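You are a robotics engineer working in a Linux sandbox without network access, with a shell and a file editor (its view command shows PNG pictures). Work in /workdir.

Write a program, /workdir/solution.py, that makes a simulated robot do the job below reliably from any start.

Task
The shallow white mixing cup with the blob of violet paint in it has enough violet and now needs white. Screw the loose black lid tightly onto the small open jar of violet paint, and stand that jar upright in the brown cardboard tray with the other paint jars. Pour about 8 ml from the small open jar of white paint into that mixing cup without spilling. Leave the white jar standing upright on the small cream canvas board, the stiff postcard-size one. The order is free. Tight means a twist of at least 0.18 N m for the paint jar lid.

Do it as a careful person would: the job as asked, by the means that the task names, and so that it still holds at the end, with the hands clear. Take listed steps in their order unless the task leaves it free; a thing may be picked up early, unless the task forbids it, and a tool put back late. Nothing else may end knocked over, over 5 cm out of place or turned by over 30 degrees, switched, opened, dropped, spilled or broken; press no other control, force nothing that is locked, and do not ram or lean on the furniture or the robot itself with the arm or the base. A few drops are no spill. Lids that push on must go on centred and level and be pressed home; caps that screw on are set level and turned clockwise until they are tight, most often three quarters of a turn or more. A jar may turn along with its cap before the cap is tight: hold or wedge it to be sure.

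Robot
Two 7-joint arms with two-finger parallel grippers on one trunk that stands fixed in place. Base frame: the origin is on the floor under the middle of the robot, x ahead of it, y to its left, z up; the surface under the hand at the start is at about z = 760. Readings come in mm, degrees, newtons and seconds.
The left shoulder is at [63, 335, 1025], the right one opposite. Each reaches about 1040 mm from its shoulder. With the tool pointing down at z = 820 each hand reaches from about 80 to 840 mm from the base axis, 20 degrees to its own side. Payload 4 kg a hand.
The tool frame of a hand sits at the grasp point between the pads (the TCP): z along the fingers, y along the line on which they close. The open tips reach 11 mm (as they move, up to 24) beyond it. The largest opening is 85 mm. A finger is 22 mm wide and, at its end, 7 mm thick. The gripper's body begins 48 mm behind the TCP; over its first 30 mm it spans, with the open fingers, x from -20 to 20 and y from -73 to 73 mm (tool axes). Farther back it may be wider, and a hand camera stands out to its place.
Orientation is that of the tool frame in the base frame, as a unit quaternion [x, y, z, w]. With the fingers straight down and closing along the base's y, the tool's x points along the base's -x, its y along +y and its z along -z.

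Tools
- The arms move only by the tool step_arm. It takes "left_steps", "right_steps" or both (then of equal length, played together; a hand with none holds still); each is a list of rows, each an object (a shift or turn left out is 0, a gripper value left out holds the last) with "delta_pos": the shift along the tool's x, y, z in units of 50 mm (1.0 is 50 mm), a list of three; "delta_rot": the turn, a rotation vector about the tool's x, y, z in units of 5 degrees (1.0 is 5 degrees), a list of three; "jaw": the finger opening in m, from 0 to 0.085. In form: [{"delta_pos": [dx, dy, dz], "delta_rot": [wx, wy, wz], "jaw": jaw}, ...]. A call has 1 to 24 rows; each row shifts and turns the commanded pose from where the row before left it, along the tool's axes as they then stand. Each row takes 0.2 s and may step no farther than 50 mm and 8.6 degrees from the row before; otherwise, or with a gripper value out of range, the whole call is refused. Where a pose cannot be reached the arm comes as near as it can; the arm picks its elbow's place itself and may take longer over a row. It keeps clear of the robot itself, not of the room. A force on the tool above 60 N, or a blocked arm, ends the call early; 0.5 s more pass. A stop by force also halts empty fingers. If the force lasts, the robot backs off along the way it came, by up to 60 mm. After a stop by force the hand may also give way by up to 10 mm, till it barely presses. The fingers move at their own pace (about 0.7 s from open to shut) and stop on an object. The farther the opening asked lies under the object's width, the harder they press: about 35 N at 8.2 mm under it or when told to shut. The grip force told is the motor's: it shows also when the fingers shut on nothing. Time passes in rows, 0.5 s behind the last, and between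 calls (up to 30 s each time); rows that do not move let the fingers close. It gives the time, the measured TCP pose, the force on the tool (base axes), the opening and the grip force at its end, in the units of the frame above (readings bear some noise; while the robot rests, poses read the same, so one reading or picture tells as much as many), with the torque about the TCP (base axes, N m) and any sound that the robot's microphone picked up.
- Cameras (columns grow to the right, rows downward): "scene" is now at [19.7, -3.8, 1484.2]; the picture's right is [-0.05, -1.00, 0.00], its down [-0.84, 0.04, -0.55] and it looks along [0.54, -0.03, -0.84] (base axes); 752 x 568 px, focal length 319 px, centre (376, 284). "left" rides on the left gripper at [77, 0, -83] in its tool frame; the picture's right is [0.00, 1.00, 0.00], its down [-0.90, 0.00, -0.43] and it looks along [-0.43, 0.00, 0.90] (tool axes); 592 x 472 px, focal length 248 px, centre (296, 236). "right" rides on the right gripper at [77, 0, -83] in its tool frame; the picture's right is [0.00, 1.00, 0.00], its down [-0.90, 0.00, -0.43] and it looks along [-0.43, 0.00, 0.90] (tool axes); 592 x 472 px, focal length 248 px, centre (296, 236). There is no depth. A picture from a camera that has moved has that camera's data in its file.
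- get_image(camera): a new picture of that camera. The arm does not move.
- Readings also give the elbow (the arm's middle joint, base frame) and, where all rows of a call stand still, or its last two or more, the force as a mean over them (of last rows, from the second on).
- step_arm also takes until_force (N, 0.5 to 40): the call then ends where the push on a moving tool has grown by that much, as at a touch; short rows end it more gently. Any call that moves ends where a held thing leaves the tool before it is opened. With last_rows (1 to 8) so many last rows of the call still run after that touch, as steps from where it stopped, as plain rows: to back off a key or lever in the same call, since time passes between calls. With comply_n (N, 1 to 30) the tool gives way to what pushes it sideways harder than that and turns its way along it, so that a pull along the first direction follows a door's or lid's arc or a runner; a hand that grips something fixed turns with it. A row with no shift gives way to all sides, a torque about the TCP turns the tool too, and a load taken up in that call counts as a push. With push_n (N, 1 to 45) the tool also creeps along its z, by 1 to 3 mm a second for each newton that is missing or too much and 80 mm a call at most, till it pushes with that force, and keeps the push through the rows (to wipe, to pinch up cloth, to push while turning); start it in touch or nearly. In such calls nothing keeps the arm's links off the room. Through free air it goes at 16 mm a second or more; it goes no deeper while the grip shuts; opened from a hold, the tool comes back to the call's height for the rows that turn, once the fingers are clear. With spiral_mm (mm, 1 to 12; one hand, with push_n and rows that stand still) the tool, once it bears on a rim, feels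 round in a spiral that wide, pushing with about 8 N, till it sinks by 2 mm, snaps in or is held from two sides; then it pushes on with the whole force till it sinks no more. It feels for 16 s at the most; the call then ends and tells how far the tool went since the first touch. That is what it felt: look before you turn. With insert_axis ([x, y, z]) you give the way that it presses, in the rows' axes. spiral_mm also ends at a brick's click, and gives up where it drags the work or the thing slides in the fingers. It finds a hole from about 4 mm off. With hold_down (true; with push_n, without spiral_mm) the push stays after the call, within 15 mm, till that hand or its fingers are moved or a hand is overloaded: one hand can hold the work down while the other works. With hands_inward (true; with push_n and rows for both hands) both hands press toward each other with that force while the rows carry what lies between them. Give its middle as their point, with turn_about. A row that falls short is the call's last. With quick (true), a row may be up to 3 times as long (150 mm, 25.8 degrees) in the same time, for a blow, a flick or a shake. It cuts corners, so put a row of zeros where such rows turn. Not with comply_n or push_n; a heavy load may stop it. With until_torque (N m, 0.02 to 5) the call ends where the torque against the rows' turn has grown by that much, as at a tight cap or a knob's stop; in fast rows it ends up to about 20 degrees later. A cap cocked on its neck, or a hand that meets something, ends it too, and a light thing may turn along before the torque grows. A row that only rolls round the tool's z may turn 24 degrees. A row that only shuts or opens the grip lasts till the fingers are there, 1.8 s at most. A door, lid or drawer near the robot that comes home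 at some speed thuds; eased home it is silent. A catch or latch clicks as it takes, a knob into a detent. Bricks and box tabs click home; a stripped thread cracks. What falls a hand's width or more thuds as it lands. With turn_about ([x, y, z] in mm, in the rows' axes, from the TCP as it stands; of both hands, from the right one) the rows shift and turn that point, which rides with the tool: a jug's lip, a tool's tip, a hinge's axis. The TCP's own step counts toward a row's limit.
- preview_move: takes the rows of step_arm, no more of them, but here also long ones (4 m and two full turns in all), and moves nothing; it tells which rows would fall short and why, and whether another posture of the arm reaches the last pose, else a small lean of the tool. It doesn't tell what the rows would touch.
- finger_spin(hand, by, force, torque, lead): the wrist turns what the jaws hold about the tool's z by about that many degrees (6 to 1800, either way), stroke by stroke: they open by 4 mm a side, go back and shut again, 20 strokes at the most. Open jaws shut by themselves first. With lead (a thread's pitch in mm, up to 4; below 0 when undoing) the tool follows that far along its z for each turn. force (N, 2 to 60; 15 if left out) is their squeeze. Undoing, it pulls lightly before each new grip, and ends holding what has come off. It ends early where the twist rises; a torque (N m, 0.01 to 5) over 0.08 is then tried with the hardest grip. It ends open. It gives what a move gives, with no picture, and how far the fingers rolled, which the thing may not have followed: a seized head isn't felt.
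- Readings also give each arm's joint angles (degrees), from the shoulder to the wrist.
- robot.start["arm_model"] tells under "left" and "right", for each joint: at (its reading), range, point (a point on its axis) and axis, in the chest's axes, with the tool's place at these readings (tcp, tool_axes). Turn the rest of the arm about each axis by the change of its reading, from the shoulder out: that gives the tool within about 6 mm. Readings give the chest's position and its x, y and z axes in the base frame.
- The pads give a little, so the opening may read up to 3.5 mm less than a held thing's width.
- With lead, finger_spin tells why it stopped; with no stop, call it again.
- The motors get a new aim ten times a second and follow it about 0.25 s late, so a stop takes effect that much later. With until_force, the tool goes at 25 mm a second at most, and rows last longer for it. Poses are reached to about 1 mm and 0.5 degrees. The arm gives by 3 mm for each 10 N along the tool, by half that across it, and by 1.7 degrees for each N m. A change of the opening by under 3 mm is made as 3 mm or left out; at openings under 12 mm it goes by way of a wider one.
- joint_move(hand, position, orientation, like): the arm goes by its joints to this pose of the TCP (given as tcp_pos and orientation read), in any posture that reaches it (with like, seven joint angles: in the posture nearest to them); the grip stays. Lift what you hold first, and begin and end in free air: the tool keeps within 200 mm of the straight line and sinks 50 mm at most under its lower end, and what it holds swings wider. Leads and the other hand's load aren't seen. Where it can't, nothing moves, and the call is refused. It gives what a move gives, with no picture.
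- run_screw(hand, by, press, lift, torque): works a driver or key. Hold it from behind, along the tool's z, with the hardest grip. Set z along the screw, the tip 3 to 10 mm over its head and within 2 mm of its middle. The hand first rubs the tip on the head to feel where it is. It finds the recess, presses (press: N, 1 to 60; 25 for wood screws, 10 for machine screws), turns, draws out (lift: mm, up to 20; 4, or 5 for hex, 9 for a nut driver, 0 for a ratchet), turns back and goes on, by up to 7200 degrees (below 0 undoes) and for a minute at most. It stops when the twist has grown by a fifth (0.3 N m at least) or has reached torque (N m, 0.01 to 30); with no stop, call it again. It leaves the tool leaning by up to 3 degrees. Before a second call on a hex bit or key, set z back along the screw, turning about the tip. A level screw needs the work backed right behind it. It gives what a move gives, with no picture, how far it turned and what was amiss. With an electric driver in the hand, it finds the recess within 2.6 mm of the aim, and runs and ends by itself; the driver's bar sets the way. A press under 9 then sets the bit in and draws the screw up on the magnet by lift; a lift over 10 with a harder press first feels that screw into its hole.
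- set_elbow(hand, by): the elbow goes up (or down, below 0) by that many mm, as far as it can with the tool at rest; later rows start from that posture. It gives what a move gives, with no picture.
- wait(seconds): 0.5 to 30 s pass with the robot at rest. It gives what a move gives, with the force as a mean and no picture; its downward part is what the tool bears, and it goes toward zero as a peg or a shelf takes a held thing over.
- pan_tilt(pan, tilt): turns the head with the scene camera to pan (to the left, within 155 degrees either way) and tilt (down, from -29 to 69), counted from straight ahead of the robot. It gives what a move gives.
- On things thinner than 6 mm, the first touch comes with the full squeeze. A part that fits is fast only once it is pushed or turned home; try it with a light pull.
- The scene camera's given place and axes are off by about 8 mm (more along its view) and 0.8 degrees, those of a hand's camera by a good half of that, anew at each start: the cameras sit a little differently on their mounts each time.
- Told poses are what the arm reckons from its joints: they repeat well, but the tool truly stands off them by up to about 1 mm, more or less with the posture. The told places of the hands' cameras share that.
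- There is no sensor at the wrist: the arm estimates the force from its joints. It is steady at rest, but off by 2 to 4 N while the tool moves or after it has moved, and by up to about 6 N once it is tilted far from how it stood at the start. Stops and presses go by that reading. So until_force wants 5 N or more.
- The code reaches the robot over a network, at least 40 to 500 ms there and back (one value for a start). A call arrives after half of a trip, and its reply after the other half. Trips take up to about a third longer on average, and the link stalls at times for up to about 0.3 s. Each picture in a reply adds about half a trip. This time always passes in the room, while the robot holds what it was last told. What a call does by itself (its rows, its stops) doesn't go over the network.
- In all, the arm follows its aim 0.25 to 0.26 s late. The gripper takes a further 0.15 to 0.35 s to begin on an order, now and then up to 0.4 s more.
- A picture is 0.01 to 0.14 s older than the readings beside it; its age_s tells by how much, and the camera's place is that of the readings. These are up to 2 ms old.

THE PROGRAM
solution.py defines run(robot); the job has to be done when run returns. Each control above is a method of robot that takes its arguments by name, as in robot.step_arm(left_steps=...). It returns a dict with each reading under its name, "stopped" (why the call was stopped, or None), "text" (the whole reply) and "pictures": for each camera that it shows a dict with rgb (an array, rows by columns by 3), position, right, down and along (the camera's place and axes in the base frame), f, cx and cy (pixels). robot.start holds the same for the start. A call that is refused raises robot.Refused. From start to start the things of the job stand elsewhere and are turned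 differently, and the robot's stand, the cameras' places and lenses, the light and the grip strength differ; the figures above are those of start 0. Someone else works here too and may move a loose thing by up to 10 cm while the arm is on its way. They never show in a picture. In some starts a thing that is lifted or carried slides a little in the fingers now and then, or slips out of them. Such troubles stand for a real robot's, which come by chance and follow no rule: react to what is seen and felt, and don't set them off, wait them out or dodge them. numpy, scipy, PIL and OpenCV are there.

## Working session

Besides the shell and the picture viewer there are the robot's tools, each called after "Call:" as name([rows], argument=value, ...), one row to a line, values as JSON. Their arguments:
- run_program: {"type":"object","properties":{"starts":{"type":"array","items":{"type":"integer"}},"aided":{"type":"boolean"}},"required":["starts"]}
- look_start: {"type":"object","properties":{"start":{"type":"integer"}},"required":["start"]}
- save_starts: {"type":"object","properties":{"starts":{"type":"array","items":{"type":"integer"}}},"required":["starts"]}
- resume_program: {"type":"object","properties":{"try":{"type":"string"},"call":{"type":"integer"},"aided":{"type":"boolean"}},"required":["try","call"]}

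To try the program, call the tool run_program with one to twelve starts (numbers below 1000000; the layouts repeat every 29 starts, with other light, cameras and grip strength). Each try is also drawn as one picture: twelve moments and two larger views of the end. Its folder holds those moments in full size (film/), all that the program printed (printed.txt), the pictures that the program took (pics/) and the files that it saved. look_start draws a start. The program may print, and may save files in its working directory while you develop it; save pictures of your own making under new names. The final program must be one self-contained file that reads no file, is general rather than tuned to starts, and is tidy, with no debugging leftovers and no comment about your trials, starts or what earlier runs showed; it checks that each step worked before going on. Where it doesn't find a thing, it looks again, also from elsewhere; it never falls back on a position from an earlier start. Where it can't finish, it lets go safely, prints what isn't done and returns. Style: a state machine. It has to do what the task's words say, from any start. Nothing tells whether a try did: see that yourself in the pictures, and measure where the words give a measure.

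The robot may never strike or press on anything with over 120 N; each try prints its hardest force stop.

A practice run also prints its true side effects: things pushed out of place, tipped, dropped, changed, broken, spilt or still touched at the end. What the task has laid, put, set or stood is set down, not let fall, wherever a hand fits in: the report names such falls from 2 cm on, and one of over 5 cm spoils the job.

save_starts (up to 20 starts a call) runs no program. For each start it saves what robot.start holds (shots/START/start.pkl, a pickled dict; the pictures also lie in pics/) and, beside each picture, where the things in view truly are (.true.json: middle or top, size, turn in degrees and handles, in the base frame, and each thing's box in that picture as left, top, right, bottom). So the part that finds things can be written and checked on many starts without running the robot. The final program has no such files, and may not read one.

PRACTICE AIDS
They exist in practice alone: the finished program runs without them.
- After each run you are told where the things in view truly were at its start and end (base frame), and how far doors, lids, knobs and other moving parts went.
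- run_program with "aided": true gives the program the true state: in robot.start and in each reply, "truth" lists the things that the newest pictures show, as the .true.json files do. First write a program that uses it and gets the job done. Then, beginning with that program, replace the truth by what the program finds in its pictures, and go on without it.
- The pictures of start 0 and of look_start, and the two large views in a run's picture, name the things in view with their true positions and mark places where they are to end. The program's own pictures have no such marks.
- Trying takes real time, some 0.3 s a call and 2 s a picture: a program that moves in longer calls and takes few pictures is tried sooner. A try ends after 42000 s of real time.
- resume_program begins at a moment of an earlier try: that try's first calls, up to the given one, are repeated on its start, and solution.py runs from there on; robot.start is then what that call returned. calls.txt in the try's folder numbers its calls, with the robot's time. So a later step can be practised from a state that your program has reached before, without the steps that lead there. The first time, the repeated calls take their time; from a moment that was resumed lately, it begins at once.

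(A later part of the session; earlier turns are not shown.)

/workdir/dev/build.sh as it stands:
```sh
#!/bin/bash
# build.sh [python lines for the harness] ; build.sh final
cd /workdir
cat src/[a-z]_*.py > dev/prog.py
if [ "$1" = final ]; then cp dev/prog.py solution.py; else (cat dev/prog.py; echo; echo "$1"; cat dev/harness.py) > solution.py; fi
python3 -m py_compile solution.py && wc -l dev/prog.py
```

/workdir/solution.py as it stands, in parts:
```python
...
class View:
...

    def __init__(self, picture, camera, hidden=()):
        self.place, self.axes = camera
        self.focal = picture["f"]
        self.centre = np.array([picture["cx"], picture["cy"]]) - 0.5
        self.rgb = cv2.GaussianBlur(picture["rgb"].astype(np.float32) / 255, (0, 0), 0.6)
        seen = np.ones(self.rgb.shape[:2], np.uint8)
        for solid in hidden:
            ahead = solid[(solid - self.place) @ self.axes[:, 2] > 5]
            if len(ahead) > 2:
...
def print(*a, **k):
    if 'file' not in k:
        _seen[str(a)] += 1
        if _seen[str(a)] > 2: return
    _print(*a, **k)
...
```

```bash
cd /workdir && dev/build.sh "$(cat dev/force.txt)" && cat dev/c.sh && cat dev/sum.py
```

```text
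1730 dev/prog.py
c(){ sed -E 's/ q \[[^]]*\]//; s/ Tz [-0-9.]+ [-0-9.]+//; s/step_ //; s/; the commanded pose.*//; s/stopped in row/STOP/; s/the force on the tool changed by as much as was asked/force/' | cut -c1-${1:-190}; }
s(){ n=$(grep -n SETBACK runs/$1/log.txt | sed -n ${2}p | cut -d: -f1); echo "== $1"; sed -n "$((n-$3)),$((n+$4))p" runs/$1/log.txt | c; }
import sys,re,glob
for run in sorted(sum([glob.glob('/workdir/runs/'+a+'*') for a in sys.argv[1:]],[]),key=lambda r:(r[:17],int(r.split('start')[1]))):
    o=[]; worst={}
    for l in open(run+'/log.txt'):
        if l.startswith('STATE'):
            s=l.split()[1]; o.append(''.join(w[:3] for w in s.split('_'))[:6])
        elif l.startswith('SETBACK'): o.append('!['+l[8:60].strip()+']')
        elif l.startswith('END'): o.append(l.split('real')[1].strip()+'s')
        elif 'Error' in l: o.append(l.strip())
        m=re.search(r'^   \. ([\d.]+) .*HELD (\w+) \[(.*?)\] (\S+)',l)
        if m:
            d=[float(x) for x in m[3].split(',')]
            if max(map(abs,d))>4 and max(abs(a-b) for a,b in zip(d,worst.get(m[2],[0,0,0])))>3: worst[m[2]]=d; o.append(f'<{m[1]} {m[2]} {d} {m[4]}>')
    print(run[14:],*o[:60])
```

Call:
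run_program(starts=[1,5], aided=true)

```text
start 1: the program ran to its end; ended at 683 s after 299 calls; force stops 0; side effects: none; picture: runs/018_start1/film.png
truly, at the start (base frame, mm): violet paint jar middle [654.0, 82.0, 779.0], turned 160.0 degrees; white paint jar middle [476.0, -131.0, 779.0], turned 73.0 degrees; mixing cup middle [482.0, 20.0, 775.0], turned 18.0 degrees; postcard-size canvas board middle [311.0, 11.0, 762.0], turned 138.0 degrees; bottle cap middle [570.0, 200.0, 766.0], turned -90.0 degrees; blank drawing sheet middle [595.0, 385.0, 760.0], its own corners [[514.0, 484.0, 760.0], [529.0, 275.0, 760.0], [676.0, 285.0, 760.0], [662.0, 495.0, 760.0]], 100% lying open; paint jar lid middle [650.0, 190.0, 765.0], turned -90.0 degrees; pen drawer middle [454.0, 380.0, 656.0], slid to 0.0 (shut 0.0, open 320.0); spare mixing cup middle [610.0, -305.0, 775.0], turned -50.0 degrees; grass painting middle [611.0, -1.0, 760.0], its own corners [[537.0, 103.0, 760.0], [540.0, -108.0, 760.0], [688.0, -105.0, 760.0], [687.0, 105.0, 760.0]], 100% lying open; paint jar lid middle [768.0, 102.0, 796.0], turned -21.0 degrees; paint jar lid middle [738.0, 57.0, 796.0], turned -25.0 degrees; black paint jar middle [768.0, 102.0, 781.0], turned -21.0 degrees; green paint jar middle [738.0, 57.0, 781.0], turned -25.0 degrees
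truly, at the end (base frame, mm): violet paint jar middle [876.0, 26.0, 781.0], turned 143.0 degrees; paint tray top [816.0, 39.0, 761.0], turned -33.0 degrees; white paint jar middle [476.0, -131.0, 779.0], turned 73.0 degrees; mixing cup middle [482.0, 20.0, 775.0], turned 18.0 degrees; postcard-size canvas board middle [311.0, 11.0, 762.0], turned 138.0 degrees; paint jar lid middle [810.0, 75.0, 796.0], turned -55.0 degrees; paint jar lid middle [876.0, 26.0, 796.0], turned -164.0 degrees; paint jar lid middle [822.0, 3.0, 796.0], turned -13.0 degrees; paint jar lid middle [780.0, 30.0, 796.0], turned -47.0 degrees; paint jar lid middle [768.0, 102.0, 796.0], turned -21.0 degrees; pink paint jar middle [810.0, 75.0, 781.0], turned -55.0 degrees; paint jar lid middle [864.0, -25.0, 796.0], turned -38.0 degrees; yellow paint jar middle [822.0, 3.0, 781.0], turned -13.0 degrees; paint jar lid middle [738.0, 57.0, 796.0], turned -25.0 degrees; red paint jar middle [780.0, 30.0, 781.0], turned -47.0 degrees; paint tray middle [816.0, 39.0, 769.0], turned -33.0 degrees
truly, parts that move: pen drawer slides from 0 (shut) to 320 (open) mm: 0 at the start, 0 to 0 on the way, 0 at the end; spare paint drawer slides from 0 (shut) to 320 (open) mm: 0 at the start, 0 to 0 on the way, 0 at the end
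Setback: the lid sat cocked and has been turned back.
Not done: pouring 8 ml of white paint, standing the white jar on the board.

start 5: the program ran to its end; ended at 619 s after 252 calls; force stops 0; side effects: none; picture: runs/018_start5/film.png
truly, at the start (base frame, mm): violet paint jar middle [499.0, -175.0, 779.0], turned 90.0 degrees; paint tray top [783.0, 56.0, 761.0], turned -90.0 degrees; white paint jar middle [279.0, 186.0, 779.0], turned 108.0 degrees; mixing cup middle [416.0, 71.0, 775.0], turned 171.0 degrees; postcard-size canvas board middle [295.0, -213.0, 762.0], turned 154.0 degrees; bottle cap middle [520.0, 200.0, 766.0], turned -90.0 degrees; paint jar lid middle [600.0, 190.0, 765.0], turned -90.0 degrees; blank drawing sheet middle [545.0, 385.0, 760.0], its own corners [[464.0, 485.0, 760.0], [479.0, 275.0, 760.0], [626.0, 285.0, 760.0], [611.0, 495.0, 760.0]], 100% lying open; grass painting middle [561.0, 0.0, 760.0], its own corners [[487.0, 103.0, 760.0], [490.0, -108.0, 760.0], [638.0, -104.0, 760.0], [637.0, 105.0, 760.0]], 100% lying open; paint jar lid middle [756.0, 131.0, 796.0], turned -82.0 degrees; spare mixing cup middle [560.0, -305.0, 775.0], turned -50.0 degrees; wide bottle cap middle [778.0, 268.0, 768.0], turned -50.0 degrees; green paint jar middle [756.0, 131.0, 781.0], turned -82.0 degrees; small bottle cap middle [778.0, 221.0, 769.0], turned -10.0 degrees; bottle cap middle [778.0, 315.0, 768.0], turned -90.0 degrees; paint jar lid middle [756.0, 81.0, 796.0], turned -104.0 degrees
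truly, at the end (base frame, mm): violet paint jar middle [805.0, -11.0, 781.0], turned 125.0 degrees; paint tray top [783.0, 56.0, 761.0], turned -90.0 degrees; white paint jar middle [279.0, 186.0, 779.0], turned 108.0 degrees; mixing cup middle [416.0, 71.0, 775.0], turned 171.0 degrees; postcard-size canvas board middle [295.0, -213.0, 762.0], turned 154.0 degrees; paint jar lid middle [756.0, -19.0, 796.0], turned -95.0 degrees; paint jar lid middle [805.0, -11.0, 796.0], turned -162.0 degrees; paint jar lid middle [756.0, 31.0, 796.0], turned -70.0 degrees; blue paint jar middle [756.0, -19.0, 781.0], turned -95.0 degrees; water bottle cap middle [850.0, -170.0, 867.0], turned -90.0 degrees; yellow paint jar middle [756.0, 31.0, 781.0], turned -70.0 degrees; paint jar lid middle [756.0, 81.0, 796.0], turned -104.0 degrees; paint jar lid middle [810.0, 81.0, 796.0], turned -112.0 degrees; paint tray middle [783.0, 56.0, 769.0], turned -90.0 degrees; red paint jar middle [756.0, 81.0, 781.0], turned -104.0 degrees; pink paint jar middle [810.0, 81.0, 781.0], turned -112.0 degrees
truly, parts that move: desk fan vanes turns from 0 (shut) to 180 (open) degrees: 0 at the start, 0 to 0 on the way, 0 at the end
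Setback: the lid slipped out of the left hand.
Setback: the capped violet jar slipped out of the left hand.
Not done: pouring 8 ml of white paint, standing the white jar on the board.
```

```bash
cd /workdir && python3 dev/sum.py 018; . dev/c.sh; s 018_start1 1 14 4; n=$(grep -n "STATE reach_for_lid" runs/018_start1/log.txt | head -1 | cut -d: -f1); sed -n "$((n-22)),$((n+60))p" runs/018_start1/log.txt | c 200
```

```text
018_start1 sur brilid holjar taklid sealid scrlid ![the lid sat cocked and has been turned back] rec sur holjar reafor scrlid takcap stocap 1498s
018_start5 sur brilid holjar shijar holjar taklid <159.4 lid [62.2, -31.4, -15.5] 0> ![the lid slipped out of the left hand] rec sur brilid holjar taklid sealid scrlid takcap stocap <462.3 capped [-1.2, 0.4, -5.9] 0> <468.5 capped [-2.0, 4.1, -57.8] 0> ![the capped violet jar slipped out of the left hand] rec sur takcap stocap 818s
== 018_start1
   . 327.6 l 14  [653.1, 80.4, 36.0, 17.8, 0.2] w 29.3 21.4 F [0.8, -0.4, 2.6]
   . 328.8 wait l 0 {'seconds': 0.5} [653.1, 80.3, 36.0, 17.8, 0.2] w 29.3 21.9 F [0.6, -0.9, 3.0]
   . 330.2 l 2  [652.9, 81.5, 35.0, 17.8, -0.1] w 38.3 0.1 F [-0.8, -3.4, 1.0]
   . 333.5 l 13  [653.0, 82.4, 35.5, -37.9, 0.1] w 38.3 0.1 F [-0.5, -1.0, 2.3]
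   . 335.0 l 2  [652.9, 82.6, 35.7, -37.9, -0.0] w 29.3 22.3 F [-1.1, 0.3, 1.9]
   . 338.4 l 14  [652.6, 80.9, 36.0, 17.9, 0.2] w 29.3 21.3 F [-0.5, -2.3, 3.1]
   . 339.6 wait l 0 {'seconds': 0.5} [652.6, 81.0, 36.1, 17.9, 0.2] w 29.3 21.9 F [-0.6, -2.3, 3.2]
   . 341.9 l 2  [652.4, 80.4, 36.2, 17.8, 0.2] w 38.3 0.1 F [0.6, -0.1, 0.4]
   . 345.1 l 13  [653.9, 84.6, 34.1, -37.7, 0.4] w 38.3 0.1 F [-1.0, -0.6, 0.7]
   . 346.2 l 2  [653.2, 81.0, 35.6, -38.1, 0.0] w 38.3 0.3 F [-0.6, -0.7, 2.3]
   . 348.1 l 2  [653.9, 81.7, 35.8, -38.1, 0.0] w 28.7 22.1 F [-0.3, -0.2, 3.4]
   . 351.6 l 14  [654.0, 80.9, 35.9, 17.9, 0.0] w 28.7 22.2 F [-0.4, -0.9, 3.6]
   . 352.8 wait l 0 {'seconds': 0.5} [654.0, 80.8, 35.9, 17.9, 0.0] w 28.7 21.6 F [-0.4, -1.1, 3.5]
   . 354.2 l 2  [654.2, 81.4, 34.8, 17.9, 0.0] w 38.0 0.0 F [-0.1, -0.9, 1.9]
SETBACK the lid sat cocked and has been turned back
STATE recover 354.2 real 787
   . 355.5 l 2  [653.8, 82.3, 35.2, 18.1, 0.0] w 44.1 0.1 F [-0.1, -0.3, 2.5]
   . 356.9 l 3  [653.5, 82.2, 66.4, 17.9, 0.0] w 44.1 0.1 F [-0.8, 0.1, -0.1]
   . 358.3 l 3  [653.8, 82.0, 167.1, 17.9, 0.0] w 44.1 0.1 F [-0.9, -0.6, -0.1]
  pic 19 right
  find tray 0.0 [814.1, 42.3, 147.1] ERR [-1.9, 3.3] 1.2s
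  find cup 0.0 [479.2, 20.6] ERR [-2.8, 0.6] 0.6s
  find board 0.0 [310.8, 9.7, 137.7] ERR [-0.2, -1.3] 4.1s
  find violet 0.0 None ERR [655.0, 81.0, 779.0] 0.1s
  find white 0.0 [477.2, -130.6] ERR [1.2, 0.4] 1.4s
  find capped 0.0 [652.2, 84.1] ERR [-2.8, 3.1] 0.4s
STATE hold_jar 438.5 real 867
  plan 66.0 None cost 0.52 [652.2, 84.1, 0.0, -10.0, 66.0] [168.1] [49.0, 52.0, -25.0, 87.0, 96.0, 77.0, -131.0] 0.0s
   . 453.9 joint r 0  [591.5, 94.9, 167.6, -10.2, 65.9] w 85.3 0.0 F [3.2, 0.7, 2.1]
   . 455.6 r 2  [591.9, 94.8, 168.5, -10.2, 65.9] w 50.5 0.0 F [3.0, 0.1, 1.2]
  pic 20 right
  find capped 135.0 [654.9, 81.2] ERR [-0.1, 0.2] 0.0s
   . 458.1 r 8  [654.8, 80.4, 46.7, -9.9, 65.9] w 50.5 0.0 F [2.0, 1.3, 1.0]
   . 459.2 r 2  [655.0, 81.7, 48.1, -9.7, 65.9] w 50.5 0.0 F [2.9, 1.1, -0.5]
  pic 21 right
  find capped 135.0 [654.8, 81.2] ERR [-0.2, 0.2] 0.0s
   . 460.6 r 2  [655.2, 81.5, 47.9, -10.2, 66.4] w 50.5 0.0 F [3.4, 1.4, 0.7]
   . 463.2 r 10 {'until_force': 7.0} [654.3, 81.0, -0.0, -10.2, 65.9] w 50.5 0.1 F [3.6, 2.9, 1.3]
   . 464.3 r 2  [654.3, 81.0, -0.0, -10.2, 65.9] w 50.5 0.1 F [3.6, 2.8, 1.3]
   . 466.2 r 2  [654.4, 81.6, 0.1, -9.8, 66.0] w 30.4 21.9 F [2.8, 2.1, 3.9]
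  pic 22 right ('violet', [654.0, 81.0, 779.0], 154.0, 0)
STATE reach_for_lid 466.2 real 894
  plan 0.0 None cost 2.19 [654.4, 81.6, 96.0, 18.0, 0.0] [164.1] [9.0, 59.0, -50.0, 42.0, 41.0, 91.0, -57.0] 0.0s
   . 472.6 joint l 0  [654.7, 81.2, 164.3, 17.9, 0.3] w 84.7 0.0 F [-1.0, 0.7, 1.5]
   . 474.2 l 2  [654.6, 81.2, 164.3, 17.8, 0.3] w 44.7 0.0 F [-1.0, 0.7, 1.4]
   . 476.3 l 7  [653.1, 82.0, 50.7, 18.2, -0.6] w 44.7 0.0 F [-0.5, -0.3, 2.1]
   . 477.4 l 2  [654.3, 81.9, 50.9, 18.2, -0.0] w 44.7 0.0 F [-0.8, -0.3, 2.1]
   . 479.4 l 7 {'until_force': 7.0} [654.9, 81.8, 32.5, 17.7, 0.3] w 45.2 0.4 F [-0.1, -0.2, 5.3]
   . 481.1 l 2  [655.0, 81.8, 33.2, 17.7, 0.0] w 28.7 21.7 F [0.3, -0.2, 4.9]
STATE screw_lid 481.1 real 924
   . 485.8 l 14 {'until_torque': 0.42, 'push_n': 5.0} [654.7, 80.6, 35.3, -38.0, 0.4] w 28.7 21.9 F [1.0, -0.6, 4.4]
   . 487.0 wait l 0 {'seconds': 0.5} [654.7, 80.6, 35.2, -38.0, 0.4] w 28.7 21.1 F [1.0, -0.6, 4.7]
   . 489.3 l 2  [654.6, 80.6, 35.8, -37.9, 0.3] w 38.0 0.0 F [-0.4, 0.5, 1.1]
   . 492.5 l 13  [656.3, 83.8, 34.4, 17.7, 0.1] w 38.3 0.5 F [2.3, 1.7, 4.0]
   . 493.6 l 2  [654.3, 80.9, 34.8, 17.8, -0.2] w 38.3 0.3 F [1.0, 1.5, 3.8]
   . 495.0 l 2  [654.5, 81.4, 35.5, 18.2, -0.1] w 29.3 22.0 F [-1.0, 2.3, 6.1]
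   . 499.0 l 14 {'until_torque': 0.42} [653.8, 80.4, 35.2, -38.0, -0.0] w 29.3 22.1 F [1.5, 0.0, 5.1]
   . 500.2 wait l 0 {'seconds': 0.5} [653.9, 80.5, 35.1, -38.0, -0.0] w 29.3 21.7 F [1.5, 0.1, 5.5]
   . 502.1 l 2  [654.1, 80.6, 35.9, -37.9, 0.0] w 38.0 0.2 F [0.1, 0.2, 2.1]
   . 505.3 l 13  [657.0, 83.9, 33.8, 17.9, -0.3] w 38.9 0.9 F [2.0, 2.3, 4.3]
   . 506.4 l 2  [653.7, 80.3, 35.0, 18.1, -0.0] w 38.3 0.3 F [2.9, 1.8, 4.8]
   . 507.4 l 2  [654.1, 80.5, 34.9, 18.1, -0.1] w 38.3 0.5 F [0.7, 0.7, 5.3]
   . 508.5 l 2  [654.5, 80.5, 34.8, 18.1, 0.0] w 38.3 0.3 F [0.3, 0.5, 6.0]
   . 510.0 l 2  [654.9, 81.9, 35.5, 18.2, 0.1] w 29.3 21.8 F [0.1, 1.3, 6.7]
   . 513.4 l 14 {'until_torque': 0.42} [655.2, 80.5, 35.2, -37.8, 0.1] w 29.3 21.5 F [-0.5, 0.5, 5.1]
   . 514.6 wait l 0 {'seconds': 0.5} [655.2, 80.4, 35.1, -37.8, 0.2] w 29.3 21.8 F [-0.6, 0.6, 5.2]
   . 516.5 l 2  [655.1, 80.2, 35.6, -37.9, 0.1] w 38.3 0.0 F [-0.1, 1.1, 2.4]
   . 519.8 l 13  [656.8, 84.9, 33.8, 17.9, 0.2] w 38.9 1.0 F [3.0, 1.0, 4.4]
   . 520.8 l 2  [654.1, 81.4, 34.9, 17.9, -0.2] w 38.9 1.3 F [2.5, 2.1, 4.6]
   . 522.3 l 2  [653.8, 81.2, 35.7, 18.2, -0.3] w 29.3 21.5 F [1.3, 1.5, 6.1]
   . 525.7 l 14 {'until_torque': 0.42} [653.7, 80.8, 35.3, -38.0, -0.3] w 29.3 22.2 F [1.3, -0.1, 6.0]
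   . 526.9 wait l 0 {'seconds': 0.5} [653.7, 80.8, 35.2, -38.0, -0.3] w 29.3 21.5 F [1.3, -0.2, 6.0]
   . 529.2 l 2  [653.6, 80.8, 35.9, -38.0, -0.3] w 38.0 0.0 F [-0.8, 0.1, 2.5]
   . 532.5 l 13  [657.1, 83.8, 34.1, 18.1, 0.5] w 38.3 0.8 F [2.6, 1.1, 5.5]
   . 533.5 l 2  [654.0, 80.5, 35.2, 17.9, -0.2] w 38.3 0.2 F [2.5, 0.6, 5.1]
   . 534.6 l 2  [654.2, 80.6, 35.2, 17.9, -0.2] w 38.3 0.5 F [1.4, 0.0, 5.0]
   . 535.7 l 2  [654.0, 81.0, 34.9, 17.9, -0.2] w 38.3 0.5 F [1.1, -1.1, 5.3]
   . 537.6 l 2  [654.6, 81.7, 35.9, 18.2, -0.0] w 29.3 21.9 F [-0.4, 0.6, 7.0]
   . 541.5 l 14 {'until_torque': 0.42} [654.6, 80.7, 35.4, -37.9, 0.0] w 29.3 21.8 F [-0.1, -0.3, 6.2]
   . 542.6 wait l 0 {'seconds': 0.5} [654.6, 80.7, 35.4, -37.9, 0.0] w 29.3 22.1 F [-0.1, -0.2, 6.4]
   . 544.5 l 2  [654.5, 80.7, 36.0, -37.8, 0.0] w 38.0 0.1 F [-0.3, -0.4, 1.3]
   . 547.8 l 13  [656.9, 84.6, 33.6, 17.6, 0.1] w 38.3 0.9 F [3.4, 1.5, 5.3]
   . 548.8 l 2  [655.3, 82.9, 34.8, 18.2, -0.2] w 38.3 0.9 F [3.2, 1.9, 4.9]
   . 550.3 l 2  [654.3, 81.2, 36.1, 18.3, -0.1] w 28.7 21.7 F [2.0, 2.2, 6.2]
   . 554.1 l 14 {'until_torque': 0.42} [654.2, 80.0, 35.3, -37.6, -0.0] w 28.7 22.3 F [2.2, 0.3, 4.9]
   . 555.3 wait l 0 {'seconds': 0.5} [654.2, 79.9, 35.2, -37.6, 0.0] w 28.7 21.9 F [2.2, 0.2, 5.2]
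   . 557.2 l 2  [654.3, 79.9, 35.8, -37.4, -0.0] w 38.0 0.0 F [0.1, -0.5, 1.4]
   . 560.5 l 13  [655.7, 84.1, 34.2, 17.8, -0.2] w 38.3 1.0 F [3.4, 2.2, 5.3]
   . 561.6 l 2  [655.3, 82.9, 34.7, 17.9, 0.0] w 38.9 1.7 F [4.2, 4.2, 5.1]
   . 562.7 l 2  [654.5, 80.7, 35.0, 17.8, -0.1] w 38.3 1.3 F [1.8, 2.4, 5.2]
   . 564.2 l 2  [653.4, 80.1, 35.6, 17.9, -0.1] w 28.7 21.9 F [0.5, 2.5, 6.2]
   . 567.6 l 14 {'until_torque': 0.42} [653.6, 79.8, 35.2, -37.8, -0.2] w 28.7 21.7 F [0.7, 1.5, 5.2]
   . 568.8 wait l 0 {'seconds': 0.5} [653.6, 79.8, 35.2, -37.8, -0.2] w 28.7 21.3 F [0.9, 1.5, 5.4]
   . 570.7 l 2  [654.1, 80.1, 35.7, -37.7, -0.1] w 38.0 0.0 F [1.0, 0.9, 2.3]
   . 573.9 l 13  [656.6, 83.3, 33.6, 17.2, 0.0] w 38.3 1.2 F [2.9, 2.2, 4.5]
   . 575.0 l 2  [653.5, 79.9, 34.8, 18.4, 0.1] w 38.3 0.7 F [2.4, 1.1, 4.8]
   . 576.0 l 2  [652.1, 79.3, 33.3, 17.9, -0.1] w 38.3 0.1 F [-0.8, -1.1, 3.9]
   . 577.1 l 2  [655.3, 82.5, 33.6, 17.8, -0.1] w 38.3 0.1 F [-2.3, -2.2, 2.3]
   . 578.5 l 2  [656.3, 82.9, 35.2, 17.9, -0.0] w 28.7 22.0 F [-0.4, -0.9, 4.0]
   . 582.0 l 14 {'until_torque': 0.42} [655.9, 80.9, 34.7, -38.1, -0.3] w 28.7 21.9 F [-1.1, -3.5, 3.6]
   . 583.2 wait l 0 {'seconds': 0.5} [655.9, 80.9, 34.6, -38.1, -0.1] w 28.7 21.8 F [-0.9, -3.4, 3.5]
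   . 585.5 l 2  [655.6, 80.4, 35.4, -37.9, -0.1] w 38.0 0.0 F [-0.4, -0.8, 2.2]
```

```bash
cd /workdir && dev/build.sh final && python3 - <<'E'
import ast,re,collections
src=open('solution.py').read()
t=ast.parse(src)
names=collections.Counter(n.id for n in ast.walk(t) if isinstance(n,ast.Name) and isinstance(n.ctx,ast.Load))
attrs=collections.Counter(n.attr for n in ast.walk(t) if isinstance(n,ast.Attribute) and isinstance(n.ctx,ast.Load))
for n in t.body:
    if isinstance(n,ast.Assign):
        for x in ast.walk(n.targets[0]):
            if isinstance(x,ast.Name) and not names[x.id]: print('unused const',x.id)
    if isinstance(n,(ast.FunctionDef,ast.ClassDef)) and not names[n.name]: print('unused',n.name)
    if isinstance(n,ast.ClassDef):
        for m in n.body:
            if isinstance(m,ast.FunctionDef) and not attrs[m.name] and m.name!='__init__': print('unused method',n.name,m.name)
for n in ast.walk(t):
    if isinstance(n,ast.Attribute) and isinstance(n.ctx,ast.Store) and not attrs[n.attr]: print('unused attr',n.attr)
    if isinstance(n,ast.FunctionDef):
        st={x.id for x in ast.walk(n) if isinstance(x,ast.Name) and isinstance(x.ctx,ast.Store)}|{a.arg for a in n.args.args}
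        ld={x.id for x in ast.walk(n) if isinstance(x,ast.Name) and isinstance(x.ctx,ast.Load)}
        if st-ld-{'_'}: print('unused local',n.name,st-ld-{'_'})
import builtins
defined={x.id for x in ast.walk(t) if isinstance(x,ast.Name) and isinstance(x.ctx,ast.Store)}|{n.name for n in ast.walk(t) if isinstance(n,(ast.FunctionDef,ast.ClassDef))}|{a.arg for n in ast.walk(t) if isinstance(n,ast.arguments) for a in n.args+([n.kwarg] if n.kwarg else [])}
print('undefined',set(names)-defined-set(dir(builtins)))
L=src.split('\n')
for i,l in enumerate(L):
    if l.startswith('# ---'): print(i,[x=='' for x in L[i-3:i]],l[-30:])
    if len(l)>100 or l!=l.rstrip(): print('bad',i)
print(repr(src[-60:]))
E
grep -n -i -E "truth|open\(|trial|start [0-9]|debug|earlier" solution.py
```

```text
1730 dev/prog.py
unused run
undefined {'refusal', 'Counter', 'namedtuple', 'least_squares', 'np', 'ndimage', 'cv2', 'Rotation', 'setback'}
43 [False, True, True] --------------------- geometry
107 [False, True, True] ----------------------- vision
533 [False, True, True] ------------------- kinematics
611 [False, True, True] --------------------- planning
893 [False, True, True] -------------------- the robot
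1074 [False, True, True] ---------------------- the job
'  return self.decide\n\n\ndef run(robot):\n    Job(robot).run()\n'
```

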